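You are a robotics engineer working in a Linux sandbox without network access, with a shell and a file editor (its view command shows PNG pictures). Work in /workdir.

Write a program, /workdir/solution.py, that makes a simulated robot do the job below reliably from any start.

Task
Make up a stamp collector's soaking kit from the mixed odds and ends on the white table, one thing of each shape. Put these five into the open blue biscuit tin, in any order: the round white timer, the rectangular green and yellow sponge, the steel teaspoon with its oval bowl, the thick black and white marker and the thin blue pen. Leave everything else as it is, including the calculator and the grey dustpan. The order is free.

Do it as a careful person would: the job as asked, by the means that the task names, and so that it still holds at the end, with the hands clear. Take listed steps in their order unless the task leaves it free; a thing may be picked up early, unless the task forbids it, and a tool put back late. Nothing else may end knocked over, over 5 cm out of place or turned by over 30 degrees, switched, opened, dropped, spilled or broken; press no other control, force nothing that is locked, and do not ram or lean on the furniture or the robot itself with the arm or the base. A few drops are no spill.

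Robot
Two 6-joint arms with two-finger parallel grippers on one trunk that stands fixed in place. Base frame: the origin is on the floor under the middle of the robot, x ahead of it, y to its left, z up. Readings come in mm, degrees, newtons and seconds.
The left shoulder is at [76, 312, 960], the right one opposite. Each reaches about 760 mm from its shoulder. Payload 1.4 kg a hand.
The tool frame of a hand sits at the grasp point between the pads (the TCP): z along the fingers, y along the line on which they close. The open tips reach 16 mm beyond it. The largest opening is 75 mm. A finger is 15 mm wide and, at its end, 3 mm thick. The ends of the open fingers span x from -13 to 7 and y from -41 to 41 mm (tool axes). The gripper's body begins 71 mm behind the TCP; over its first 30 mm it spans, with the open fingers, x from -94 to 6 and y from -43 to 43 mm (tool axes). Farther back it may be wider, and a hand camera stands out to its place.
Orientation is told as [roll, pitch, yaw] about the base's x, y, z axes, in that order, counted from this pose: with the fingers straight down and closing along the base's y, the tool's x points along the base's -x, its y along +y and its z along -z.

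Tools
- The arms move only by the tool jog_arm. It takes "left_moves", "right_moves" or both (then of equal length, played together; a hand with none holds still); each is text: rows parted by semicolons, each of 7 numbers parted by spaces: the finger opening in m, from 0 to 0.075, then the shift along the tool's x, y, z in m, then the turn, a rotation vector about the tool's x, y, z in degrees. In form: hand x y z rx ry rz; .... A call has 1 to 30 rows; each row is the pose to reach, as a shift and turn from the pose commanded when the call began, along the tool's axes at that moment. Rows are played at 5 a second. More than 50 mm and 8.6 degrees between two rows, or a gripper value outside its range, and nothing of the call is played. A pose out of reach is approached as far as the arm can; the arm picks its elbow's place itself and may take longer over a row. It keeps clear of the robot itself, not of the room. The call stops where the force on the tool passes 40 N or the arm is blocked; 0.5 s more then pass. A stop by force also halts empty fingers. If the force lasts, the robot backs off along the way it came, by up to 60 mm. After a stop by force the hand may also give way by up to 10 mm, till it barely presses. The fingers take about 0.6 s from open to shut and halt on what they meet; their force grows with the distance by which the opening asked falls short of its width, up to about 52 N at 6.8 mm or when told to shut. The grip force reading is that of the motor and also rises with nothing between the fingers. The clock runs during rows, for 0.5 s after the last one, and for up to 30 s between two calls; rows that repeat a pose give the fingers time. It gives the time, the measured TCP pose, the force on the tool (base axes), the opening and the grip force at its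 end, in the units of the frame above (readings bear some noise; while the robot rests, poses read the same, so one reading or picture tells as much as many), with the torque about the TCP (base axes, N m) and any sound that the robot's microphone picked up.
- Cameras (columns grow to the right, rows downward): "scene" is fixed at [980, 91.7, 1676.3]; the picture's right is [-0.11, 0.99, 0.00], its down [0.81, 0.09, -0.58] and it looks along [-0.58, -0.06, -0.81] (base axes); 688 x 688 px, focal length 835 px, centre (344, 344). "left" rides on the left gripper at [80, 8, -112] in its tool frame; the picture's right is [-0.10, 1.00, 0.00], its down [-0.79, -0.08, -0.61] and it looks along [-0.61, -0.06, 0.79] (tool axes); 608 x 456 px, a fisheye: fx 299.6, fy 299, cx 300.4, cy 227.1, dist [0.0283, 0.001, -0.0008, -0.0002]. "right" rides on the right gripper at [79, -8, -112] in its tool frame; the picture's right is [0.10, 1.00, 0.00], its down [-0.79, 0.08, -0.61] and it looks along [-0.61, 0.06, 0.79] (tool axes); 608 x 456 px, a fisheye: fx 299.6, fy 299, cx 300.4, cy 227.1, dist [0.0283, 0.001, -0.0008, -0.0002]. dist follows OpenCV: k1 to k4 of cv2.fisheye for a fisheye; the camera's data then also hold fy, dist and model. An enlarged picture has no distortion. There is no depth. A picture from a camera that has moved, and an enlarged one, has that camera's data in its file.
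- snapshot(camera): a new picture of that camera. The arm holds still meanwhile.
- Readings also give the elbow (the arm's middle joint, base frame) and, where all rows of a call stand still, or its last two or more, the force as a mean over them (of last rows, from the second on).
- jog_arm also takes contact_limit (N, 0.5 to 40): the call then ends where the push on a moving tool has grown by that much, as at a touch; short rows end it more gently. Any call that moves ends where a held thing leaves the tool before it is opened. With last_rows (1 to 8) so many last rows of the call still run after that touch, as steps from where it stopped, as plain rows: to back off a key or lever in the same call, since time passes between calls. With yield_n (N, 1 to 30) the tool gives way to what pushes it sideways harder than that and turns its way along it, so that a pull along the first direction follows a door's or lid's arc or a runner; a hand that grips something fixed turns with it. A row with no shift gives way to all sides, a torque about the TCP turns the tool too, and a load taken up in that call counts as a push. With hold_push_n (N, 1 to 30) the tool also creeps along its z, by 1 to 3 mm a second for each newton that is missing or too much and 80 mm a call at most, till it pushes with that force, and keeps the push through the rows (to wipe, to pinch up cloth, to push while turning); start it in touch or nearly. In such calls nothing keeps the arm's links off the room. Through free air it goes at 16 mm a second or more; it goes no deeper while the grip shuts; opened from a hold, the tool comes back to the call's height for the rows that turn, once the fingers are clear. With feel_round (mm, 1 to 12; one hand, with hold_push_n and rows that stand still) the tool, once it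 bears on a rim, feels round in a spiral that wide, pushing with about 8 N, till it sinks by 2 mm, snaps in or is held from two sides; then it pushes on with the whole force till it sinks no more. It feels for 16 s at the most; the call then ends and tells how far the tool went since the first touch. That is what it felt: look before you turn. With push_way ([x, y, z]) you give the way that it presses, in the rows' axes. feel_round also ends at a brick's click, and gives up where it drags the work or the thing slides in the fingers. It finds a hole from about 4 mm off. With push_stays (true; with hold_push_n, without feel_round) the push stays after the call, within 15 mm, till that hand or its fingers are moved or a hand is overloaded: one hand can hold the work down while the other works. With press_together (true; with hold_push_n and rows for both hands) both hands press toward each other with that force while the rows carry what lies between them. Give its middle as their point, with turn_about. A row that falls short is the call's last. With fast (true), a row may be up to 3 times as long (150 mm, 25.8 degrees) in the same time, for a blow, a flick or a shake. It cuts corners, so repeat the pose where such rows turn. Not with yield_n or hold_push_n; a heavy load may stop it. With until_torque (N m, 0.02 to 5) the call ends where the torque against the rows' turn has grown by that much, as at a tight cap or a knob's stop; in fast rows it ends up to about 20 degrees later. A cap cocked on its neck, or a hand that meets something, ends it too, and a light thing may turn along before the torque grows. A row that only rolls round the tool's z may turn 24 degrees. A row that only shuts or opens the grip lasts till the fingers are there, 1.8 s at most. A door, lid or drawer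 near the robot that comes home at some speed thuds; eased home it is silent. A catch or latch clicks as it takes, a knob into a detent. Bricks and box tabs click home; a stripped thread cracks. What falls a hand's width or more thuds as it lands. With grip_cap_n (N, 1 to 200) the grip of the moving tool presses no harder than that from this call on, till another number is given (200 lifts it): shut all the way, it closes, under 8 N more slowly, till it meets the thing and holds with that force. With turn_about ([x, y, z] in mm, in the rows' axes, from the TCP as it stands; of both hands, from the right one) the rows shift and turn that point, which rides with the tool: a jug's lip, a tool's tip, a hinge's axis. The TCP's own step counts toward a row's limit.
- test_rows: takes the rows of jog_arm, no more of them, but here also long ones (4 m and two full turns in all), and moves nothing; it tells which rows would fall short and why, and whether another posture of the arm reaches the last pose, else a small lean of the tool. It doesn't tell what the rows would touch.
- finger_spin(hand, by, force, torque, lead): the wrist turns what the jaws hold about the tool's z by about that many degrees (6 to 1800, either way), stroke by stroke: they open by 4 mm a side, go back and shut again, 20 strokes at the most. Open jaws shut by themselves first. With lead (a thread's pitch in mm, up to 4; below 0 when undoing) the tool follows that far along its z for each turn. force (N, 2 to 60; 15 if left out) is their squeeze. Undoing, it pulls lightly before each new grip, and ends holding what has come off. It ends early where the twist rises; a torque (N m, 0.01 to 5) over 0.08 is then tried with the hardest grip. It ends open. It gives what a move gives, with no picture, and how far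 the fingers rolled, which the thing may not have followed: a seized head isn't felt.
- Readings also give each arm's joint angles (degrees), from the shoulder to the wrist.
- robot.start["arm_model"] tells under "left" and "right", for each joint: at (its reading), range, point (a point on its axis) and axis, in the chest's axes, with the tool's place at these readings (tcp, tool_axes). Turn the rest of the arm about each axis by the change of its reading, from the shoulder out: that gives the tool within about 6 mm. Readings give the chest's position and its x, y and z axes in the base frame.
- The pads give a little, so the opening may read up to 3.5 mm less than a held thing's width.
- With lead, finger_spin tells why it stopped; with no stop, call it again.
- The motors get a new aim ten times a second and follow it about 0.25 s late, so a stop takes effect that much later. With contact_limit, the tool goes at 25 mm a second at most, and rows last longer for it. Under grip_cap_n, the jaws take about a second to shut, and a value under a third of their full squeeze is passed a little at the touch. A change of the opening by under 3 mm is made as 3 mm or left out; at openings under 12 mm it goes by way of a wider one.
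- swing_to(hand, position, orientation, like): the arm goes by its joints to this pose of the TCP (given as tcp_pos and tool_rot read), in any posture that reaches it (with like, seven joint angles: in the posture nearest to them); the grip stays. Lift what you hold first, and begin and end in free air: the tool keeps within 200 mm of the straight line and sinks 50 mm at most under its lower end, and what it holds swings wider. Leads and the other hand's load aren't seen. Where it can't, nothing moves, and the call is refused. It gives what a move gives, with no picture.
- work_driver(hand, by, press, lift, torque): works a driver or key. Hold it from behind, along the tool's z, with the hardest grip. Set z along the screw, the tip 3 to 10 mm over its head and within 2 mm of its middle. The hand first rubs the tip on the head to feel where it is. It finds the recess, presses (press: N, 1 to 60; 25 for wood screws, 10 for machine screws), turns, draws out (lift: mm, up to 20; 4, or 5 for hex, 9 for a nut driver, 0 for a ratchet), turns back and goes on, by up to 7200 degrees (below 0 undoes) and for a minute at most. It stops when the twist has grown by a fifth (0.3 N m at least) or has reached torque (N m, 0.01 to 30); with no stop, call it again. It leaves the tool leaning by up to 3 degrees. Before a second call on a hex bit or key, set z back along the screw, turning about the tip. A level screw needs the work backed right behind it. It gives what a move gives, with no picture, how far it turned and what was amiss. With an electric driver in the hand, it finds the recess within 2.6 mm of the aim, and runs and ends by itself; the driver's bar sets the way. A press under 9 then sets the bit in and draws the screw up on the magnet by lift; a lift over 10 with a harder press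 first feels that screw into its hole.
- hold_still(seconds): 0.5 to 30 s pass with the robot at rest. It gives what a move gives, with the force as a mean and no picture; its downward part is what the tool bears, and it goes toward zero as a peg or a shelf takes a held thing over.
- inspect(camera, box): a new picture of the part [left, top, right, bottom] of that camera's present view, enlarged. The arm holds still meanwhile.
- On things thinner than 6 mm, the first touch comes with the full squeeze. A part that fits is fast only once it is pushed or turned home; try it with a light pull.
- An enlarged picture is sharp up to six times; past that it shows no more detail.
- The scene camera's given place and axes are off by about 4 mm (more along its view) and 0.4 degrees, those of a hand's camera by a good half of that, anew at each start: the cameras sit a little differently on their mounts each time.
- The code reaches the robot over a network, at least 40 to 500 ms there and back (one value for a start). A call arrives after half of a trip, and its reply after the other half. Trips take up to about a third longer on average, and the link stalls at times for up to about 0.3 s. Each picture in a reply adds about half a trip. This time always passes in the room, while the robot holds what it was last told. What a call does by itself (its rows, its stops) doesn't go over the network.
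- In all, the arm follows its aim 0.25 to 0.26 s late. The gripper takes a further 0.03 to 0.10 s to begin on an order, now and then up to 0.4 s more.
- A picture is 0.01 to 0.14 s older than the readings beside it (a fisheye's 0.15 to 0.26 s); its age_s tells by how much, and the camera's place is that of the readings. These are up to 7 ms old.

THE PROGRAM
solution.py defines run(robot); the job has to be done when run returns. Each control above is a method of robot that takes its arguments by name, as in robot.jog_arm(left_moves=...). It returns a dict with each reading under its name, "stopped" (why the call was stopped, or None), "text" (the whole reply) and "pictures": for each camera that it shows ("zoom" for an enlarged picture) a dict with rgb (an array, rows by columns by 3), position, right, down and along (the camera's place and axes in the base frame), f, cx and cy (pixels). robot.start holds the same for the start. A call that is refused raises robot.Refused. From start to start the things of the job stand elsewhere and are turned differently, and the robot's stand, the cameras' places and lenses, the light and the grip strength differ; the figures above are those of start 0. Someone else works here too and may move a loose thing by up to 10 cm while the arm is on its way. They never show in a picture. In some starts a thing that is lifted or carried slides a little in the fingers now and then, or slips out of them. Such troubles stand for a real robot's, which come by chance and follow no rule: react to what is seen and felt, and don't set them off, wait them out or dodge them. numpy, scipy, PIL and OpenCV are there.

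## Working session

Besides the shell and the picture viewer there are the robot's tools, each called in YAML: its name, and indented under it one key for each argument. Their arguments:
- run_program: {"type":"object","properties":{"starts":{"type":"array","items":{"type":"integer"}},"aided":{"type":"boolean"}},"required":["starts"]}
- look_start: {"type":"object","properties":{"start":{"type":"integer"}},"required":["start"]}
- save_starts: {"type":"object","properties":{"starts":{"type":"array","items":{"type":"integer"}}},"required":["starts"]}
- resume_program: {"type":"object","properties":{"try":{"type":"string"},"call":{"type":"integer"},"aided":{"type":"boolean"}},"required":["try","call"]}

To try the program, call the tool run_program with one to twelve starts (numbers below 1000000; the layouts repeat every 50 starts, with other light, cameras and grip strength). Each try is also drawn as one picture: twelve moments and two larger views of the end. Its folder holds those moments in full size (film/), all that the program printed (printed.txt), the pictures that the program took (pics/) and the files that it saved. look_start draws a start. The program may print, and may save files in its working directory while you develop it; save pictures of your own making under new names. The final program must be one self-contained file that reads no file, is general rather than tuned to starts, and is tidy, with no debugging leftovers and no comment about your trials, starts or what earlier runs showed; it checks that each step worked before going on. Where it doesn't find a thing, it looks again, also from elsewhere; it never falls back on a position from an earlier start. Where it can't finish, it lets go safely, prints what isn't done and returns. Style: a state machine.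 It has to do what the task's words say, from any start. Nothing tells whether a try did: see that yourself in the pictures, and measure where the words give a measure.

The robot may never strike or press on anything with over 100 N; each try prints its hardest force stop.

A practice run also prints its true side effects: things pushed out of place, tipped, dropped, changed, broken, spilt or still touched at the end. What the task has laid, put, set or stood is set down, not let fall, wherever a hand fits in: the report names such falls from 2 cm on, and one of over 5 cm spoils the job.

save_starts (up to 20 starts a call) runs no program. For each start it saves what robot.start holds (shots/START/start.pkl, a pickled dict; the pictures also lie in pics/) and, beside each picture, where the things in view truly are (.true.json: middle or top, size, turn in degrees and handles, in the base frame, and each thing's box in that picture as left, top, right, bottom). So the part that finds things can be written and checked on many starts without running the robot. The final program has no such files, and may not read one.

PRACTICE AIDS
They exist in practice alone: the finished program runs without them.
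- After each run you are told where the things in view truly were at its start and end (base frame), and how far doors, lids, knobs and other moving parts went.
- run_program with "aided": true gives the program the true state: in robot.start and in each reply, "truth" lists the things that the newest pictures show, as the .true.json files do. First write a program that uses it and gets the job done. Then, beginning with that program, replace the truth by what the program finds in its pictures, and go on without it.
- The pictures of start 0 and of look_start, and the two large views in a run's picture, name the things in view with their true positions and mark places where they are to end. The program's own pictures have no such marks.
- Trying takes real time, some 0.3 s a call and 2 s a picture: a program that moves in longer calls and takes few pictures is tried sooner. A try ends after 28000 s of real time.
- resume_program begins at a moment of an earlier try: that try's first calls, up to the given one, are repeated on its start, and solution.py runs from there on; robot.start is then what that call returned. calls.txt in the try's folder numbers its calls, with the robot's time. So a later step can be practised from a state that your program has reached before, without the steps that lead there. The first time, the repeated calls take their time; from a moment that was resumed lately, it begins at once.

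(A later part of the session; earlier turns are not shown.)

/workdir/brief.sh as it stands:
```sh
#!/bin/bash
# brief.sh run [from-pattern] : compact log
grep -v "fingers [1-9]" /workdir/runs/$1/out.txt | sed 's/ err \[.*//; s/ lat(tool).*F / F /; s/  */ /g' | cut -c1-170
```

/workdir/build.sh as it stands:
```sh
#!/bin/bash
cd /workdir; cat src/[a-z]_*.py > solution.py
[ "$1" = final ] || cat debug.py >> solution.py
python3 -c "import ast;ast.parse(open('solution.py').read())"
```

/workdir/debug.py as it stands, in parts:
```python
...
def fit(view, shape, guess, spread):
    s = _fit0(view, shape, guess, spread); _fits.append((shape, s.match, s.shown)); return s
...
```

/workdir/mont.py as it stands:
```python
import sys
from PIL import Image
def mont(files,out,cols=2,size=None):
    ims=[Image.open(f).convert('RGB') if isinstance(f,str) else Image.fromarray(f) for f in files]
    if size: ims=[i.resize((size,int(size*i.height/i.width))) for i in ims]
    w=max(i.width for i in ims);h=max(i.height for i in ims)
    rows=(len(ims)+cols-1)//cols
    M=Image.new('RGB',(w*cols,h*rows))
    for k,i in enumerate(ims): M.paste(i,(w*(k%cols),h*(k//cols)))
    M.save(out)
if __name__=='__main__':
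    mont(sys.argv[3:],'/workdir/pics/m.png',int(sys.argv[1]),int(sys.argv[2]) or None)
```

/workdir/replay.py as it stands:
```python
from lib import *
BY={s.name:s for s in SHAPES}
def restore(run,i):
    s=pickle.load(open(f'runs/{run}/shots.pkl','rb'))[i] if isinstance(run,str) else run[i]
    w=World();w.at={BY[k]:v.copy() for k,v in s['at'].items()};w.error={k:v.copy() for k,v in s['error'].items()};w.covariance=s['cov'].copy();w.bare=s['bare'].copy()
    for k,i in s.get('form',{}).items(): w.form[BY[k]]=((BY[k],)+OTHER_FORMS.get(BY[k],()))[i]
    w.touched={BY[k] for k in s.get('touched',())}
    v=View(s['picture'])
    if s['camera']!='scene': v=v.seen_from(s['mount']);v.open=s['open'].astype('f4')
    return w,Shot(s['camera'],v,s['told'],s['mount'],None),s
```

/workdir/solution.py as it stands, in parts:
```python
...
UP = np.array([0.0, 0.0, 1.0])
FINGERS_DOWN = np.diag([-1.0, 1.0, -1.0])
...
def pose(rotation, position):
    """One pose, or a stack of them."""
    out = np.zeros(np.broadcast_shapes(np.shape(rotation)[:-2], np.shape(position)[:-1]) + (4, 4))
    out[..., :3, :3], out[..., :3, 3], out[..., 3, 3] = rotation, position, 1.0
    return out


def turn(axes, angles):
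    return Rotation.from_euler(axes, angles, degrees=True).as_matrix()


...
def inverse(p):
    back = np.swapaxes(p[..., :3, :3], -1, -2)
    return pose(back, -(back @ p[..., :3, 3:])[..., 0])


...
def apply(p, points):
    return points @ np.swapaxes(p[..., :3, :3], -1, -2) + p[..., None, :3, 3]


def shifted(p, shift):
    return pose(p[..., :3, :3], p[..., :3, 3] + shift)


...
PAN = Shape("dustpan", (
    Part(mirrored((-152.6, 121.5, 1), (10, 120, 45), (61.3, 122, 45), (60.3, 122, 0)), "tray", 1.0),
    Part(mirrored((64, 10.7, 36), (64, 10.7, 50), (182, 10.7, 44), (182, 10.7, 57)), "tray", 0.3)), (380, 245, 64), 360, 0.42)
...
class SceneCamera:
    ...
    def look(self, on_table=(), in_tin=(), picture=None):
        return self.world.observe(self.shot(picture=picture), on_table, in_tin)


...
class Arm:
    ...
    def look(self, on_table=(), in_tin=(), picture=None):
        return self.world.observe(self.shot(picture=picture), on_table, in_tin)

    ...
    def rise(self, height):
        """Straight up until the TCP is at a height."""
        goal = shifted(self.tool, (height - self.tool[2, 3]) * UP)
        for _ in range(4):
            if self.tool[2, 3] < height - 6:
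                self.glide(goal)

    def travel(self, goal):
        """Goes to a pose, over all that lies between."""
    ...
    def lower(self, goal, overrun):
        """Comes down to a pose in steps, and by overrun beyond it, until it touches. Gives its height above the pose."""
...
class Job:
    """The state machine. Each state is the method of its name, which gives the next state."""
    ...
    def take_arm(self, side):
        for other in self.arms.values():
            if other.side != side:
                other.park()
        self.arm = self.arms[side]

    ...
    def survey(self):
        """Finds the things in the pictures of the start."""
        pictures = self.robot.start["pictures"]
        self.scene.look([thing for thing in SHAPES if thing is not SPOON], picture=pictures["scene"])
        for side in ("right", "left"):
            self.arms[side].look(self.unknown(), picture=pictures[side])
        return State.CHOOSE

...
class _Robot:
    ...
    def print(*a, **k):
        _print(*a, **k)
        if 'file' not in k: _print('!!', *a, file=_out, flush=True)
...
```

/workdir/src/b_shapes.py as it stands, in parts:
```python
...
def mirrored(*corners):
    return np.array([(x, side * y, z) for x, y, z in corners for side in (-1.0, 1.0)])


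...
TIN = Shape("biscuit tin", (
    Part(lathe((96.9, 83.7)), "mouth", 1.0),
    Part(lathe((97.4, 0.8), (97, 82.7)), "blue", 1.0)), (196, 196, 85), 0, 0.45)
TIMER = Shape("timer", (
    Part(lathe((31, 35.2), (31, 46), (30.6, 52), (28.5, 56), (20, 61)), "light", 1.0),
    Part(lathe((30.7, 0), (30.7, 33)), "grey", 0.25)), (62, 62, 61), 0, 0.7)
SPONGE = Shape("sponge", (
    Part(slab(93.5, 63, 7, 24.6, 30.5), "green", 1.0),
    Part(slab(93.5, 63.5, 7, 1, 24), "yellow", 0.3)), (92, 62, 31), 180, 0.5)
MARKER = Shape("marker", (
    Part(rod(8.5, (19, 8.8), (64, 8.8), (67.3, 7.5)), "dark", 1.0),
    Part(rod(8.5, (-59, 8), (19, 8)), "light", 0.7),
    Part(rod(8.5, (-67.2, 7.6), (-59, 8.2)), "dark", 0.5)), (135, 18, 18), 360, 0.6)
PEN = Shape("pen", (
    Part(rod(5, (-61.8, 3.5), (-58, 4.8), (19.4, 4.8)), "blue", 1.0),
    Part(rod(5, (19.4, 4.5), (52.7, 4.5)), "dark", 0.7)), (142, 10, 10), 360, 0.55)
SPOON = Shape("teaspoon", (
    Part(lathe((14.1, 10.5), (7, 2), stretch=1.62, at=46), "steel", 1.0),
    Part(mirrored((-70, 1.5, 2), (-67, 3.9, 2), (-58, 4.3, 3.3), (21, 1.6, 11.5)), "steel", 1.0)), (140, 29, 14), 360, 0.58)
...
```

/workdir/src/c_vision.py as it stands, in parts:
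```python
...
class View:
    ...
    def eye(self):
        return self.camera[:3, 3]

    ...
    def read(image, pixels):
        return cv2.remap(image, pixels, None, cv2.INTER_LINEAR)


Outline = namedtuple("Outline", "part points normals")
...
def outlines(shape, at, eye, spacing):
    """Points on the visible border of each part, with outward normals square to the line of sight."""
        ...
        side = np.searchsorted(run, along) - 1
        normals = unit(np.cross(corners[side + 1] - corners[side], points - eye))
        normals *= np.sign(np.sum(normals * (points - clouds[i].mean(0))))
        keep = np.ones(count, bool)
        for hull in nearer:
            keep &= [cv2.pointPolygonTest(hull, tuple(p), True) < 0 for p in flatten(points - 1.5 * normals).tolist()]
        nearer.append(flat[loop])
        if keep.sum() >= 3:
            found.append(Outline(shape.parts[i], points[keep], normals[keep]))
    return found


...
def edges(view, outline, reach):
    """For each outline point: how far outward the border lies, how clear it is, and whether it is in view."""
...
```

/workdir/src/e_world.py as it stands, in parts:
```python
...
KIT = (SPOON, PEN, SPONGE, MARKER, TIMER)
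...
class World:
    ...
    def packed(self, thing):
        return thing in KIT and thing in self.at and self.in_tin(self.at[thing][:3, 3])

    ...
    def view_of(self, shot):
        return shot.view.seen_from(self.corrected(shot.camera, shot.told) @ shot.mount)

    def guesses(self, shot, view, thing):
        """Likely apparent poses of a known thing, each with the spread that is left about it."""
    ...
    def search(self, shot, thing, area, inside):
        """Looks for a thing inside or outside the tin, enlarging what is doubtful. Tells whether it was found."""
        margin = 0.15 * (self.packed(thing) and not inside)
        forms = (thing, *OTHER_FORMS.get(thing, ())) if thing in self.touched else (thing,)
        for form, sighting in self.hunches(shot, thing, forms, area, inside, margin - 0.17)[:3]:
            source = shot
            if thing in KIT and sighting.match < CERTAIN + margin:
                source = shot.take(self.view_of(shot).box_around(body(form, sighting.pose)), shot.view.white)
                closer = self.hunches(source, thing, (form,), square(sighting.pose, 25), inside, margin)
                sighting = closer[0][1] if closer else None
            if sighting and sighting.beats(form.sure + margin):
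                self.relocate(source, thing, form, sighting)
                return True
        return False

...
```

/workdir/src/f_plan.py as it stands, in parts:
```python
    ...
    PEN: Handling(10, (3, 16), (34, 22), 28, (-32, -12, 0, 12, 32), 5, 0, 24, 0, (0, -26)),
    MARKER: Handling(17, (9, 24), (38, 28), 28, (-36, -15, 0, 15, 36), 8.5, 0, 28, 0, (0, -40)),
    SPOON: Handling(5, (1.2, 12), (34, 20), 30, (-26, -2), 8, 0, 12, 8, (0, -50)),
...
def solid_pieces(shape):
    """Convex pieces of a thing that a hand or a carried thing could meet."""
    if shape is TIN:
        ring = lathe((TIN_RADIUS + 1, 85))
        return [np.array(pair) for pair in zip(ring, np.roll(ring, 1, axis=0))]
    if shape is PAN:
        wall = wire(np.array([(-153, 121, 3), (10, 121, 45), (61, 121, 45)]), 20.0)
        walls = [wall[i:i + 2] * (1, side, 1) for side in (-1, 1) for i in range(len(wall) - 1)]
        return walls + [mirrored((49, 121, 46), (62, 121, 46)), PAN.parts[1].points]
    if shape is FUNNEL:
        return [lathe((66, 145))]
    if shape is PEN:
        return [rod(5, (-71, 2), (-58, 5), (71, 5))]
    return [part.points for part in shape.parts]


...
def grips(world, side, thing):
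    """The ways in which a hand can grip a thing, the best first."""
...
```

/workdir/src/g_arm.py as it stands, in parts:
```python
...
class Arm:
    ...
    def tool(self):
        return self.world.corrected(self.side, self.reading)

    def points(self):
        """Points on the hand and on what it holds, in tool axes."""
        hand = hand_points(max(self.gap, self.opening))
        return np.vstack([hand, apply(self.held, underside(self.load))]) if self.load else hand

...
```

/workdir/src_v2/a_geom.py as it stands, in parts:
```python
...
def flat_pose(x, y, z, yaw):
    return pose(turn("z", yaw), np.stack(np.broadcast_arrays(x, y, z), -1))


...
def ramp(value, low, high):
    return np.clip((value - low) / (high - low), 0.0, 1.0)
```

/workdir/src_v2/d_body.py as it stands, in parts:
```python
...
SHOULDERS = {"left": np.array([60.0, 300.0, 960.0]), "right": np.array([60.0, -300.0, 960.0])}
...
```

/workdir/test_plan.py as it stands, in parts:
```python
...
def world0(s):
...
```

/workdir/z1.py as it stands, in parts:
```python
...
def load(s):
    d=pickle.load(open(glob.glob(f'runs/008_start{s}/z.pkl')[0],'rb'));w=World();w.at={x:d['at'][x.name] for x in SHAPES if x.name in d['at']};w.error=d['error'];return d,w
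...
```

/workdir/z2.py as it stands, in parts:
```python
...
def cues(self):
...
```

```bash
cd /workdir && grep -n -B6 -A6 "reloc biscuit tin \[ 547" runs/010_*/out.txt | sed 's/ err \[.*//' | cut -c1-190; ./build.sh && cat >> solution.py <<'E'

def _probe(self):
    w=self.world; self.survey(); self.take_arm('left'); arm=self.arm
    for x in (44,50,53,56,59,62):
        for k in range(2):
            P=w.at[PAN]; R=P[:3,:3]@turn('y',-46)@FINGERS_DOWN
            tip=np.array([-5.3,0,15.6]); goal=pose(R,apply(P,np.array([[x,-45.,0]]))[0]*[1,1,0]+754*UP-R@tip)
            arm.opening=0.0
            arm.travel(shifted(goal,60*UP)); arm.look()
        left=arm.lower(goal,3.0)
        t=apply(inverse(w.at[PAN]),apply(arm.tool,tip[None]))[0]
        arm.look()
        print('probe',x,'left %.1f'%left,'tip in pan',t,'after look',apply(inverse(w.at[PAN]),apply(arm.tool,tip[None]))[0],arm.robot.last['left_force'])
        arm.rise(830)
Job.run=_probe
E
```

```text
runs/010_start18/out.txt-1-[0] SURVEY teaspoon
runs/010_start18/out.txt-2-   reloc jar with funnel [ 680. -376.  750.] was None 0.60/1.0 
runs/010_start18/out.txt:3:   reloc biscuit tin [ 547. -149.  748.] was None 0.91/1.0 
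runs/010_start18/out.txt-4-   reloc sponge [437.  77. 751.] was None 0.98/1.0 
runs/010_start18/out.txt-5-   reloc timer [457. 180. 750.] was None 0.95/0.9 
runs/010_start18/out.txt-6-   reloc marker [520. 119. 750.] was None 0.95/1.0 
runs/010_start18/out.txt-7-   reloc pen [ 334. -401.  750.] was None 0.91/1.0 
runs/010_start18/out.txt-8-   reloc dustpan [522. 115. 751.] was None 0.69/0.8 
runs/010_start18/out.txt-9-   look#0 scene +jar 0.60/1.0 +bisc0.91/1.0 +spon0.98/1.0 +time0.95/0.9 +mark0.97/1.0 +pen0.91/1.0 +dust0.69/0.8
--
runs/010_start18/out.txt-57-   look#14 right +spon0.99/0.9 -time0.68/0.3 +mark0.55/0.6 +dust0.64/0.7
runs/010_start18/out.txt-58-   fingers 0.0 -> 44.4 force 7.0 moved [1.7 2.1 0.2]
runs/010_start18/out.txt-59-   held [-0.3 -2.4  0.5  0.6  0.1  6. ] match 0.82 shown 0.76 n 3 gap 39.8
runs/010_start18/out.txt-60-   look#15 right +mark0.87/1.0 +dust0.44/0.8
runs/010_start18/out.txt-61-[92] CARRY sponge
runs/010_start18/out.txt-62-   held [-0.5  0.2  0.2  0.3 -0.1 -0. ] match 0.83 shown 0.76 n 3 gap 39.8
runs/010_start18/out.txt:63:   reloc biscuit tin [ 547. -263.  752.] was [ 530. -149.  749.] 0.47/0.5 
runs/010_start18/out.txt-64-   look#16 right +bisc0.47/0.5 +time0.84/1.0 +mark0.86/1.0 +pen0.85/0.8 +dust0.70/0.7 -teas0.35/0.9
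runs/010_start18/out.txt-65-   held [-0.1 -0.   0.2 -0.1  0.1  0. ] match 0.81 shown 0.76 n 3 gap 39.8
runs/010_start18/out.txt-66-   reloc biscuit tin [ 529. -147.  747.] was [ 543. -262.  751.] 0.56/0.6 
runs/010_start18/out.txt-67-   look#17 right +bisc0.56/0.6 +mark0.90/0.6 -pen0.00/0.0 +dust0.49/0.7 -teas0.00/0.0
runs/010_start18/out.txt-68-   held [-0.  -0.   0.  -0.1  0.   0.1] match 0.82 shown 0.76 n 3 gap 39.8
runs/010_start18/out.txt-69-   look#18 right +bisc1.00/0.5 +time0.86/1.0 +mark0.92/1.0 +pen0.94/0.7 +dust0.71/0.7 -teas0.39/0.9
```

run_program:
  starts: [11]
  aided: true

```text
start 11: the program ran to its end; ended at 23 s after 22 calls; force stops 0; side effects: dustpan is still touched; sponge is still touched; picture: runs/011_start11/film.png
truly, at the start (base frame, mm): kitchen timer middle [500.0, 180.0, 771.0], turned -90.0 degrees; biscuit tin top [529.0, -249.0, 754.0], turned 110.0 degrees; sponge middle [483.0, 75.0, 770.0]; marker pen middle [560.0, 120.0, 763.0], turned -90.0 degrees; teaspoon middle [449.0, -42.0, 757.0], turned 178.0 degrees; pen middle [460.0, -451.0, 755.0], turned -176.0 degrees; dial middle [500.0, 180.0, 802.0], turned to 0.0 degrees (shut 0.0, open 355.0); biscuit tin middle [529.0, -249.0, 792.0], turned 110.0 degrees; dustpan middle [578.0, 120.0, 782.0], turned 180.0 degrees
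truly, at the end (base frame, mm): kitchen timer middle [500.0, 180.0, 771.0], turned -90.0 degrees; biscuit tin top [529.0, -249.0, 754.0], turned 110.0 degrees; sponge middle [487.0, 73.0, 770.0]; marker pen middle [560.0, 120.0, 763.0], turned -90.0 degrees; teaspoon middle [449.0, -42.0, 757.0], turned 178.0 degrees; pen middle [460.0, -451.0, 755.0], turned -176.0 degrees; dustpan middle [578.0, 120.0, 782.0], turned 180.0 degrees; dial middle [500.0, 180.0, 802.0], turned to 0.0 degrees (shut 0.0, open 355.0); calculator middle [790.0, -50.0, 760.0], turned -90.0 degrees; bowl middle [685.0, 315.0, 779.0], turned -90.0 degrees; biscuit tin middle [529.0, -249.0, 792.0], turned 110.0 degrees; sticky notes middle [820.0, -200.0, 755.0], turned -90.0 degrees
truly, parts that move: dial turns from 0 (shut) to 355 (open) degrees: 0 at the start, 0 to 0 on the way, 0 at the end
Traceback (most recent call last):
  File "solution.py", line 1560, in run
    _job = Job(_Robot(robot)); _job.run()
                               ~~~~~~~~^^
  File "solution.py", line 1577, in _probe
    print('probe',x,'left %.1f'%left,'tip in pan',t,'after look',apply(inverse(w.at[PAN]),apply(arm.tool,tip[None]))[0],arm.robot.last['left_force'])
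                                                                                                                        ~~~~~~~~~~~~~~^^^^^^^^^^^^^^
KeyError: 'left_force'
```

```bash
cd /workdir && sed -i "s/turn('y',-46)/turn('y',-35)/; s/        arm.look()\n        print//; s/,arm.robot.last\['left_force'\])/)/; s/for x in (44,50,53,56,59,62)/for x in (42,47,51,55,59)/" solution.py && python3 mont.py 2 700 runs/010_start18/look016.jpg runs/010_start18/look017.jpg
```

```text
(no output)
```

run_program:
  starts: [11]
  aided: true

```text
start 11: the program ran to its end; ended at 77 s after 92 calls; force stops 0; side effects: none; picture: runs/012_start11/film.png
truly, at the start (base frame, mm): kitchen timer middle [500.0, 180.0, 771.0], turned -90.0 degrees; biscuit tin top [529.0, -249.0, 754.0], turned 110.0 degrees; sponge middle [483.0, 75.0, 770.0]; marker pen middle [560.0, 120.0, 763.0], turned -90.0 degrees; teaspoon middle [449.0, -42.0, 757.0], turned 178.0 degrees; pen middle [460.0, -451.0, 755.0], turned -176.0 degrees; dial middle [500.0, 180.0, 802.0], turned to 0.0 degrees (shut 0.0, open 355.0); biscuit tin middle [529.0, -249.0, 792.0], turned 110.0 degrees; dustpan middle [578.0, 120.0, 782.0], turned 180.0 degrees
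truly, at the end (base frame, mm): kitchen timer middle [507.0, 173.0, 771.0], turned -87.0 degrees; biscuit tin top [529.0, -249.0, 754.0], turned 110.0 degrees; sponge middle [495.0, 66.0, 770.0]; marker pen middle [570.0, 116.0, 763.0], turned -87.0 degrees; teaspoon middle [449.0, -42.0, 757.0], turned 178.0 degrees; pen middle [460.0, -451.0, 755.0], turned -176.0 degrees; dustpan middle [587.0, 116.0, 782.0], turned -177.0 degrees; dial middle [507.0, 173.0, 802.0], turned to 0.0 degrees (shut 0.0, open 355.0); calculator middle [790.0, -50.0, 760.0], turned -90.0 degrees; bowl middle [685.0, 315.0, 779.0], turned -90.0 degrees; biscuit tin middle [529.0, -249.0, 792.0], turned 110.0 degrees; sticky notes middle [820.0, -200.0, 755.0], turned -90.0 degrees
truly, parts that move: dial turns from 0 (shut) to 355 (open) degrees: 0 at the start, 0 to 0 on the way, 0 at the end
probe 42 left 5.1 tip in pan [ 44.7 -47.3   9.7] after look [ 45.6 -47.8   9. ]
probe 47 left 3.4 tip in pan [ 48.8 -45.7   8.4] after look [ 50.2 -45.1   9. ]
probe 51 left 4.2 tip in pan [ 53.3 -46.1   9.4] after look [ 53.7 -45.7   9.5]
probe 55 left 4.4 tip in pan [ 56.4 -45.6   9.7] after look [ 55.5 -44.6   9.7]
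probe 59 left 39.7 tip in pan [ 69.1 -48.5  45.4] after look [ 61.2 -44.4  46.2]
```

View /workdir/pics/m.png

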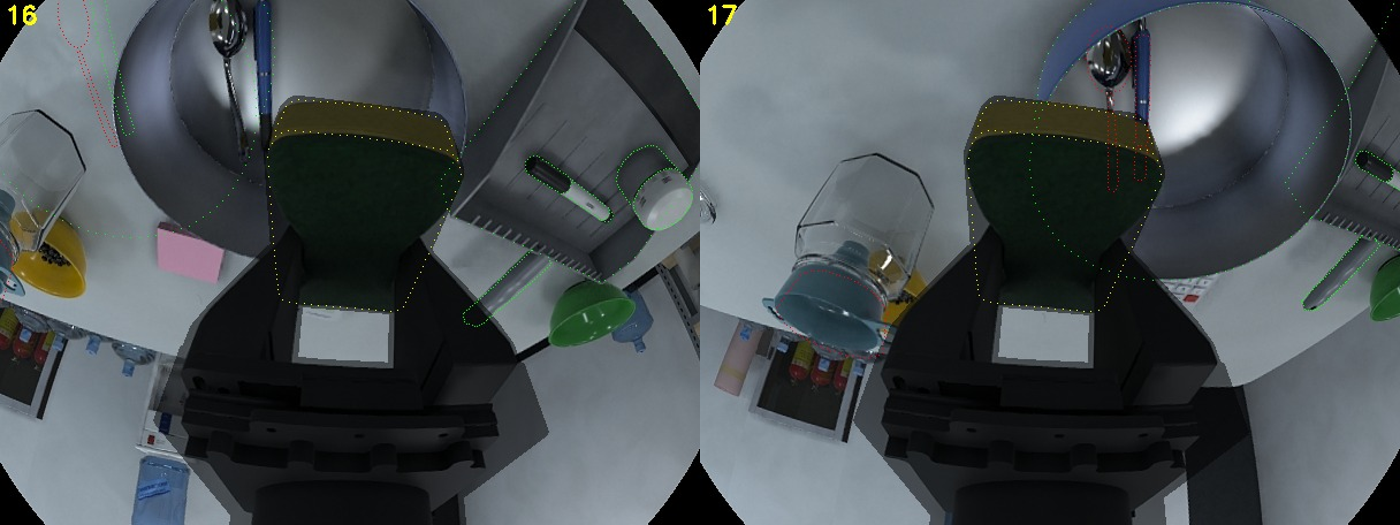

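```bash
cd /workdir && cat > /tmp/t.py <<'E'
import sys; sys.path.insert(0,'/workdir')
from replay import *
R=[]
for run in ('010_start18','010_start11','010_start7','009_start2','009_start6','010_start20'):
    S=pickle.load(open(f'runs/{run}/shots.pkl','rb'))
    for i,s in enumerate(S):
        if s['camera']!='right' or 'biscuit tin' not in s['at'] or (run,i)==('010_start18',17): continue
        w,sh,s=restore(S,i);v=w.view_of(sh);at=w.at[TIN]
        if np.linalg.norm(v.eye[:2]-at[:2,3])>170: continue
        r,g,b=cv2.split(np.log((v.rgb+.06)/1.06));m=np.minimum(b-g,(b-r)/2);row=[]
        for lo,hi in ((.1,.36),(.2,.45),(.3,.55),(.4,.7)):
            v.cues['mouth']=(1-ramp(m,lo,hi),r)
            best=max((fit(v,TIN,*gs) for gs in w.guesses(sh,v,TIN)),key=lambda s:s.merit);row.append(best.match)
        R.append(row)
        if row[0]<.6: print(run,i,np.round(row,2).tolist(),'%.2f'%best.shown)
print(len(R),np.round(np.mean(R,0),3).tolist(),np.round(np.percentile(R,5,axis=0),2).tolist())
E
python3 /tmp/t.py
```

```text
010_start18 3 [0.37, 0.37, 0.37, 0.37] 0.27
010_start18 4 [0.18, 0.18, 0.18, 0.18] 0.14
010_start18 5 [0.33, 0.33, 0.33, 0.33] 0.25
010_start18 7 [0.57, 0.56, 0.57, 0.57] 0.67
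010_start18 13 [0.0, 0.0, 0.0, 0.0] 0.00
010_start18 14 [0.0, 0.0, 0.0, 0.0] 0.00
010_start18 15 [0.0, 0.0, 0.0, 0.0] 0.00
010_start18 16 [0.35, 0.35, 0.35, 0.35] 0.50
010_start18 20 [0.0, 0.0, 0.0, 0.0] 0.00
010_start18 21 [0.0, 0.0, 0.0, 0.0] 0.00
010_start18 22 [0.0, 0.0, 0.0, 0.0] 0.00
010_start18 23 [0.0, 0.0, 0.0, 0.0] 0.00
010_start18 24 [0.0, 0.0, 0.0, 0.0] 0.00
010_start11 7 [0.52, 0.53, 0.53, 0.53] 0.71
010_start11 24 [0.0, 0.0, 0.0, 0.0] 0.00
010_start11 25 [0.0, 0.0, 0.0, 0.0] 0.00
010_start11 26 [0.0, 0.0, 0.0, 0.0] 0.00
010_start11 27 [0.55, 0.55, 0.55, 0.55] 0.65
010_start11 28 [0.58, 0.58, 0.58, 0.58] 0.67
009_start2 45 [0.46, 0.45, 0.45, 0.45] 0.69
009_start2 46 [0.47, 0.47, 0.47, 0.47] 0.77
009_start2 47 [0.59, 0.59, 0.59, 0.59] 0.88
009_start6 41 [0.56, 0.57, 0.57, 0.57] 0.69
73 [0.669, 0.665, 0.665, 0.665] [0.0, 0.0, 0.0, 0.0]
```

```bash
cd /workdir && cat > /tmp/t.py <<'E'
import sys; sys.path.insert(0,'/workdir')
from replay import *
for run,i in (('010_start18',16),('010_start18',7),('010_start11',7),('009_start2',45),('009_start6',41)):
    w,sh,s=restore(run,i);v=w.view_of(sh)
    best=max((fit(v,TIN,*gs) for gs in w.guesses(sh,v,TIN)),key=lambda s:s.merit)
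    print(run,i,'%.2f'%best.match,v.eye-w.at[TIN][:3,3])
    for o in outlines(TIN,best.pose,v.eye,3.0):
        gap,st,seen=edges(v,o,2.5);print('  ',o.part.cue,len(seen),seen.sum(),''.join(str(min(int(x*10),9)) for x in st[seen]),'gap %.1f'%np.abs(gap[seen]).mean())
E
python3 /tmp/t.py
```

```text
010_start18 16 0.35 [-102.7  -14.5  235.9]
   mouth 100 57 888998877999999999999999999998878999988887734772333788881 gap 1.0
   blue 25 6 000000 gap 3.0
010_start18 7 0.57 [-87.6 -82.7 222.3]
   mouth 100 77 88999888899999999898866757666678787787776778899999888888888788888999898889899 gap 0.3
   blue 26 8 22111111 gap 0.8
010_start11 7 0.52 [-100.   -53.7  221.3]
   mouth 100 80 89999899888888888887676676665546765668888888888999999999999999998988888888888888 gap 0.2
   blue 23 8 22111111 gap 0.6
009_start2 45 0.46 [-142.2  -27.5  197.2]
   mouth 100 73 8888899889999999999999988877889999899999999999999998877776668899999888888 gap 0.3
   blue 40 24 321222111332211111111121 gap 0.8
009_start6 41 0.56 [-133.1  -39.7  141.5]
   mouth 100 71 99999999999999999999888999988999999999999999999888888899899999999999889 gap 0.2
   blue 51 34 5333333222112223222111111111112567 gap 0.4
```

```bash
cd /workdir && python3 - <<'E'
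def sub(f,a,b,n=1):
    s=open(f).read(); assert s.count(a)==n,(f,a,s.count(a)); open(f,'w').write(s.replace(a,b))
sub('src/c_vision.py','''            found.append(Outline(shape.parts[i], points[keep], normals[keep]))
''','''            part = shape.parts[i]._replace(weight=shape.parts[i].weight * min(2 * keep.mean(), 1.0))
            found.append(Outline(part, points[keep], normals[keep]))
''')
sub('src/e_world.py','''        margin = 0.15 * (self.packed(thing) and not inside)
''','''        unlikely = self.packed(thing) and not inside if thing in KIT else thing in self.at
        margin = 0.15 * unlikely
''')
sub('src/f_plan.py','mirrored((49, 121, 46), (62, 121, 46))','mirrored((58, 121, 46), (62, 121, 46))')
sub('src/f_plan.py','(38, 28), 28,','(38, 28, 22), 28,')
E
./build.sh; export OMP_NUM_THREADS=1; python3 /tmp/t.py | grep -v "^  " ; python3 test_false.py 1 3 5 7 13 20 26 29 > /tmp/f0.txt 2>&1 &
cat > /tmp/t2.py <<'E'
import sys; sys.path.insert(0,'/workdir')
from test_plan import *
for s in (20,5,19):
    w=world0(s);P=w.at[PAN];o=f'{s}'
    for x in (SPOON,PEN,SPONGE): w.at[x]=shifted(w.at[TIN],4*UP)
    for dx,dy,yaw in ((30,10,90),(39,0,90),(44,-48,90),(46,48,-90),(49,0,90)):
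        w.at[MARKER]=P@flat_pose(dx,dy,753.5-P[2,3],yaw);r=''
        for tim in (1,0):
            T=w.at[TIMER]
            if not tim: del w.at[TIMER]
            g=min([x for side in SHOULDERS for x in grips(w,side,MARKER)[:1]],key=lambda g:g.cost,default=None);w.at[TIMER]=T
            r+=' none' if g is None else ' %s%.0f b%.0f o%.0f'%(g.side[0],g.cost,np.degrees(np.arcsin(g.tool[2,1])),g.opening)
        o+=' |'+r
    print(o,flush=True)
E
python3 /tmp/t2.py; wait; cat /tmp/f0.txt
```

```text
010_start18 16 0.48 [-102.7  -14.5  235.9]
010_start18 7 0.68 [-87.6 -82.7 222.3]
010_start11 7 0.71 [-100.   -53.7  221.3]
009_start2 45 0.51 [-142.2  -27.5  197.2]
009_start6 41 0.56 [-133.1  -39.7  141.5]
20 | l7 b36 o38 l6 b36 o38 | l11 b40 o28 l11 b40 o28 | l16 b44 o22 l16 b44 o22 | none l22 b44 o22 | none none
5 | l6 b32 o38 l5 b32 o38 | l10 b32 o22 l10 b32 o22 | l16 b44 o22 l16 b44 o22 | l22 b44 o22 l20 b44 o22 | none none
19 | l7 b36 o38 l6 b36 o38 | l12 b44 o22 l11 b36 o22 | l17 b44 o22 l16 b44 o22 | l22 b44 o22 l20 b44 o22 | none none
 1 bis4 dus10 pen2 spo7 mar6 tim6
 3 bis6 dus5 pen6 spo6 mar6 tim6 | TOP left sponge form0 0.45/0.6
 5 bis6 dus7 pen5 spo6 mar6 tim6 | TOP right sponge form0 0.62/0.3
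 7 bis7 dus6 pen7 spo7 mar7 tim6 | TOP right sponge form0 0.99/0.2 | TOP left timer form1 0.67/1.0
13 bis7 dus17 pen6 spo9 mar7 tim8
20 bis8 dus8 pen8 spo7 mar7 tim7
26 bis6 dus9 pen5 spo5 mar5 tim6 | TOP right sponge form0 0.96/0.3
29 bis5 dus5 pen6 spo5 mar5 tim4 | TOP right timer form1 0.81/0.7
```

run_program:
  starts: [5,20,9,11,64,69]
  aided: true

```text
start 5: the program ran to its end; ended at 503 s after 385 calls; force stops 0; side effects: none; picture: runs/013_start5/film.png
truly, at the start (base frame, mm): kitchen timer middle [590.0, 186.0, 771.0], turned -90.0 degrees; biscuit tin top [683.0, -128.0, 754.0], turned 94.0 degrees; sponge middle [573.0, 81.0, 770.0]; marker pen middle [650.0, 126.0, 763.0], turned -90.0 degrees; teaspoon middle [463.0, -66.0, 757.0], turned 7.0 degrees; pen middle [528.0, -442.0, 755.0], turned 101.0 degrees
truly, at the end (base frame, mm): kitchen timer middle [680.0, -95.0, 803.0], turned -120.0 degrees; biscuit tin top [681.0, -124.0, 754.0], turned 93.0 degrees; sponge middle [674.0, -95.0, 770.0]; marker pen middle [692.0, -173.0, 763.0], turned -175.0 degrees; teaspoon middle [683.0, -156.0, 761.0], turned 13.0 degrees; pen middle [689.0, -140.0, 760.0], turned -163.0 degrees
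truly, parts that move: dial turns from 0 (shut) to 355 (open) degrees: 0 at the start, 0 to 0.2 on the way, 0.2 at the end
carry, sponge: no place for it
carry, sponge: no place for it
grip, timer: the right arm was stopped: stopped in row 4 (right hand): the held thing left the tool; the commanded pose is now the measured one
All five things are in the tin.

start 20: the program ran to its end; ended at 493 s after 343 calls; force stops 0; side effects: none; picture: runs/013_start20/film.png
truly, at the start (base frame, mm): kitchen timer middle [618.0, 230.0, 771.0], turned -90.0 degrees; biscuit tin top [705.0, -91.0, 754.0], turned -96.0 degrees; sponge middle [601.0, 125.0, 770.0]; marker pen middle [678.0, 170.0, 763.0], turned -90.0 degrees; teaspoon middle [469.0, -99.0, 757.0], turned -59.0 degrees; pen middle [520.0, -268.0, 755.0], turned 13.0 degrees
truly, at the end (base frame, mm): kitchen timer middle [713.0, -50.0, 803.0], turned -85.0 degrees; biscuit tin top [701.0, -87.0, 754.0], turned -98.0 degrees; sponge middle [690.0, -57.0, 770.0]; marker pen middle [720.0, -107.0, 763.0], turned 31.0 degrees; teaspoon middle [716.0, -131.0, 761.0], turned 21.0 degrees; pen middle [712.0, -93.0, 759.0], turned 29.0 degrees
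truly, parts that move: dial turns from 0 (shut) to 355 (open) degrees: 0 at the start, 0 to 0 on the way, 0 at the end
approach, teaspoon: not where it was
aim, marker: it has moved
All five things are in the tin.

start 9: the program ran to its end; ended at 472 s after 347 calls; force stops 0; side effects: sponge was let fall 2 cm into its place; picture: runs/013_start9/film.png
truly, at the start (base frame, mm): kitchen timer middle [608.0, 230.0, 771.0], turned -90.0 degrees; biscuit tin top [668.0, -100.0, 754.0], turned -90.0 degrees; sponge middle [591.0, 125.0, 770.0]; marker pen middle [668.0, 170.0, 763.0], turned -90.0 degrees; teaspoon middle [519.0, -69.0, 757.0], turned 99.0 degrees; pen middle [526.0, -354.0, 755.0], turned 115.0 degrees
truly, at the end (base frame, mm): kitchen timer middle [674.0, -61.0, 803.0], turned -128.0 degrees; biscuit tin top [668.0, -100.0, 754.0], turned -90.0 degrees; sponge middle [653.0, -69.0, 770.0]; marker pen middle [678.0, -156.0, 765.0], turned -169.0 degrees; teaspoon middle [685.0, -133.0, 761.0], turned 39.0 degrees; pen middle [673.0, -110.0, 758.0], turned -140.0 degrees
truly, parts that move: dial turns from 0 (shut) to 355 (open) degrees: 0 at the start, 0 to 0.2 on the way, 0.1 at the end
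grip, timer: the left arm was stopped: stopped in row 2 (left hand): the held thing left the tool; the commanded pose is now the measured one
All five things are in the tin.

start 11: the program ran to its end; ended at 301 s after 258 calls; force stops 0; side effects: teaspoon was let fall 2 cm into its place; picture: runs/013_start11/film.png
truly, at the start (base frame, mm): kitchen timer middle [500.0, 180.0, 771.0], turned -90.0 degrees; biscuit tin top [529.0, -249.0, 754.0], turned 110.0 degrees; sponge middle [483.0, 75.0, 770.0]; marker pen middle [560.0, 120.0, 763.0], turned -90.0 degrees; teaspoon middle [449.0, -42.0, 757.0], turned 178.0 degrees; pen middle [460.0, -451.0, 755.0], turned -176.0 degrees; dial middle [500.0, 180.0, 802.0], turned to 0.0 degrees (shut 0.0, open 355.0); biscuit tin middle [529.0, -249.0, 792.0], turned 110.0 degrees; dustpan middle [578.0, 120.0, 782.0], turned 180.0 degrees
truly, at the end (base frame, mm): kitchen timer middle [527.0, -224.0, 804.0], turned -133.0 degrees; biscuit tin top [529.0, -249.0, 754.0], turned 110.0 degrees; sponge middle [532.0, -225.0, 770.0]; marker pen middle [535.0, -294.0, 764.0], turned -176.0 degrees; teaspoon middle [519.0, -270.0, 785.0], turned -138.0 degrees; pen middle [525.0, -275.0, 759.0], turned -175.0 degrees; dial middle [527.0, -223.0, 834.0], turned to 0.0 degrees (shut 0.0, open 355.0); biscuit tin middle [529.0, -249.0, 792.0], turned 110.0 degrees
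truly, parts that move: dial turns from 0 (shut) to 355 (open) degrees: 0 at the start, 0 to 0 on the way, 0 at the end
choose, teaspoon: no way to grip it and to lay it down
All five things are in the tin.

start 64: the program ran to its end; ended at 451 s after 334 calls; force stops 0; side effects: none; picture: runs/013_start64/film.png
truly, at the start (base frame, mm): kitchen timer middle [590.0, 187.0, 771.0], turned -90.0 degrees; biscuit tin top [645.0, -122.0, 754.0], turned -172.0 degrees; sponge middle [573.0, 82.0, 770.0]; marker pen middle [650.0, 127.0, 763.0], turned -90.0 degrees; teaspoon middle [466.0, -265.0, 757.0], turned -87.0 degrees; pen middle [601.0, -404.0, 755.0], turned -29.0 degrees; dial middle [590.0, 187.0, 802.0], turned to 0.0 degrees (shut 0.0, open 355.0)
truly, at the end (base frame, mm): kitchen timer middle [701.0, -114.0, 788.0], turned -141.0 degrees; biscuit tin top [654.0, -123.0, 754.0], turned -172.0 degrees; sponge middle [643.0, -95.0, 776.0]; marker pen middle [660.0, -153.0, 763.0], turned -173.0 degrees; teaspoon middle [667.0, -172.0, 761.0], turned -164.0 degrees; pen middle [652.0, -142.0, 758.0], turned 6.0 degrees
truly, parts that move: dial turns from 0 (shut) to 355 (open) degrees: 0 at the start, 0 to 0 on the way, -0 at the end
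grip, teaspoon: the hand met something 11 mm early
All five things are in the tin.

start 69: the program ran to its end; ended at 473 s after 298 calls; force stops 0; side effects: none; picture: runs/013_start69/film.png
truly, at the start (base frame, mm): kitchen timer middle [610.0, 180.0, 771.0], turned -90.0 degrees; biscuit tin top [638.0, -125.0, 754.0], turned 1.0 degrees; sponge middle [593.0, 75.0, 770.0]; marker pen middle [670.0, 120.0, 763.0], turned -90.0 degrees; teaspoon middle [419.0, -231.0, 757.0], turned -163.0 degrees; pen middle [543.0, -390.0, 755.0], turned 78.0 degrees; biscuit tin middle [638.0, -125.0, 792.0], turned 1.0 degrees
truly, at the end (base frame, mm): kitchen timer middle [637.0, -108.0, 803.0], turned -80.0 degrees; sponge middle [629.0, -99.0, 770.0]; marker pen middle [645.0, -154.0, 763.0], turned -173.0 degrees; teaspoon middle [641.0, -173.0, 761.0], turned -166.0 degrees; pen middle [642.0, -141.0, 758.0], turned 5.0 degrees
truly, parts that move: dial turns from 0 (shut) to 355 (open) degrees: 0 at the start, 0 to 0 on the way, 0 at the end
All five things are in the tin.
```

```bash
cd /workdir; echo == 11; ./brief.sh 013_start11 | head -24 | cut -c1-160; echo == 5; ./brief.sh 013_start5 | grep -B9 -A8 -m1 "no place" | cut -c1-160; echo == 64; sed -n '/CARRY timer/,$p' runs/013_start64/out.txt | tail -n 22 | sed 's/ err \[[^]]*\]//' | cut -c1-200
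```

```text
== 11
[0] SURVEY teaspoon
 reloc jar with funnel [ 732. -377. 750.] was None 0.63/1.0 
 reloc biscuit tin [ 534. -252. 750.] was None 0.76/1.0 
 reloc sponge [487. 71. 752.] was None 1.00/1.0 zoom
 reloc timer [507. 169. 750.] was None 0.99/0.9 
 reloc marker [567. 110. 750.] was None 0.91/1.0 
 reloc pen [ 466. -459. 750.] was None 0.98/1.0 
 reloc dustpan [566. 108. 748.] was None 0.90/1.0 
 look#0 scene +jar 0.63/1.0 +bisc0.77/1.0 +spon1.00/1.0 +time0.99/0.9 +mark0.93/1.0 +pen0.98/1.0 +dust0.90/1.0
 look#1 right +bisc0.80/0.7 +spon0.98/0.7 +time0.99/0.9 -mark0.51/0.3 +pen0.70/1.0 +dust0.90/0.3 -teas0.62/1.0
 reloc teaspoon [656. 136. 750.] was None 0.64/0.6 zoom
 look#2 left +spon0.99/0.6 +time0.96/0.6 +dust0.75/0.6 +teas0.64/0.6
[4] CHOOSE teaspoon
 grip timer left cost 0.0 RELAY xyz [498. 176. 776.] post [16. 0. 0.] slack 108 bank 0 open 75
[5] APPROACH timer
 look#3 left +bisc0.96/0.7 +spon0.99/1.0 +time0.94/1.0 +mark0.93/0.3 +dust0.74/0.8 -teas0.33/1.0
[7] AIM timer
 lower -1/0 1/5 6/4 3/4 3/2 -> left -2.1 F [0.9, -0.2, 1.7]
 look#4 left +bisc0.94/0.7 +spon0.96/1.0 +time0.92/1.0 +mark0.94/0.3 +dust0.77/0.7 -teas0.32/0.9
[13] GRIP timer
 lower 13/16 16/16 14/13 8/7 7/4 2/4 1/2 -> left 0.9 F [-1.6, -0.3, 1.7]
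 fingers 0.0 -> 61.3 force 29.2 moved [ 0.6 0.3 -1.4]
 held [ 0.6 -0.5 -0.1 1.2 -0.1 2.9] match 0.81 shown 0.64 n 3 gap 61.3
 look#5 left +bisc0.96/0.7 +spon0.98/1.0 +dust0.88/0.5
== 5
 lower 3/0 8/4 1/2 -> left 0.6 F [-6.8, 1.1, 0.3]
 look#16 left +bisc0.48/0.5 +spon0.96/0.8 +time0.96/0.4 +mark0.87/0.6 +dust0.93/0.3
 look#17 left +bisc0.47/0.5 +spon0.96/0.9 +time0.97/0.4 +mark0.84/0.6 +dust0.92/0.4
[88] GRIP sponge
 lower 13/14 13/9 1/4 5/4 6/3 -> left -3.6 F [3.3, -0.6, 0.6]
 fingers 0.0 -> 41.0 force 7.3 moved [0.9 0.2 1.6]
 held [ 1.7 -2. -2.1 -1.4 0.2 8.4] match 0.68 shown 0.80 n 3 gap 40.9
 look#18 left +bisc0.50/0.5 +time1.00/0.4 +mark0.78/0.6 +dust0.89/0.4
[97] CARRY sponge
!! carry, sponge: no place for it
[97] RECOVER sponge
 fingers 0.0 -> 40.9 force 6.4 moved [ 0.9 -0.2 -0.2]
[98] CARRY sponge
!! carry, sponge: no place for it
[98] RECOVER sponge
 fingers 0.0 -> 40.9 force 6.7 moved [0. 0. 0.]
[99] CARRY sponge
 held [ 0.7 -0.2 -1.2 -0.4 0. -0.1] match 0.71 shown 0.80 n 3 gap 40.9
== 64
   held [0. 0. 0. 0. 0. 0.] match 0.59 shown 0.62 n 24 gap 61.0
   look#46 right +bisc0.90/0.8 +dust0.99/0.4 TRUE tin [650.0, -124.0, 792.0]
[304] CARRY timer
   held [  0.1  27.8  -0.1  40.1  -0.4 -30.8] match 0.83 shown 0.69 n 24 gap 61.0
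   look#47 right +bisc0.78/0.5 +spon1.00/0.4 +mark0.91/0.6 -pen0.48/0.4 +dust0.52/0.5 -teas0.31/0.7 TRUE tin [650.0, -124.0, 792.0]
   held [-0.1  0.8  0.2 -0.2 -0.   0.6] match 0.81 shown 0.70 n 3 gap 61.0
   look#48 right +bisc1.00/0.3 +dust0.48/0.5 TRUE tin [650.0, -124.0, 792.0]
   place cost 1.8 fall 0 [-6. 30. 32.] xyz [660. -97. 829.] post [ 68. -17.  -7.] slack 101
[311] SET_DOWN timer
   lower -14/0 17/16 11/16 14/16 18/16 10/10 6/6 3/4 2/4 5/4 7/4 -> left -8.7 lat(tool) [ 0.4 -1.  -0.9] rot [ 0.2  0.4 -0.2] F [-1.4, -0.1, 0.4]
   fingers 75 -> 75.0 force 0.0 moved [3.8 1.6 7.3]
   fingers 75.0 -> 75.0 force 0.1 moved [ 0.3 -0.6  0.6]
[326] VERIFY timer
   look#49 right +bisc0.98/0.3 -time0.44/0.7 +dust0.57/0.4 -time*0.64/0.7 TRUE tin [654.0, -123.0, 792.0]
   look#50 scene -bisc0.73/1.0 +spon0.45/0.8 -time0.43/1.0 +mark0.56/0.9 +pen0.61/0.9 -dust0.69/0.9 -teas0.11/0.9 -time*0.56/1.0 TRUE tin [654.0, -123.0, 792.0]
[330] CHOOSE timer
[330] INSPECT timer
   look#51 right +bisc0.91/0.8 -time0.40/0.8 -mark0.30/0.8 +dust0.76/0.8 -spon0.34/0.7 -spon*0.14/1.0 -time*0.58/1.0 -pen0.32/0.6 -teas0.60/1.0 TRUE tin [654.0, -123.0, 792.0]
   look#52 scene +bisc0.75/1.0 +spon0.49/0.7 -time0.54/1.0 +mark0.62/0.9 +pen0.61/1.0 -dust0.88/0.9 -teas0.55/1.0 -spon*0.12/0.7 -time*0.57/1.0 TRUE tin [654.0, -123.0, 792.0]
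[334] REPORT timer
!! All five things are in the tin.
cpu 82 s, calls 334
```

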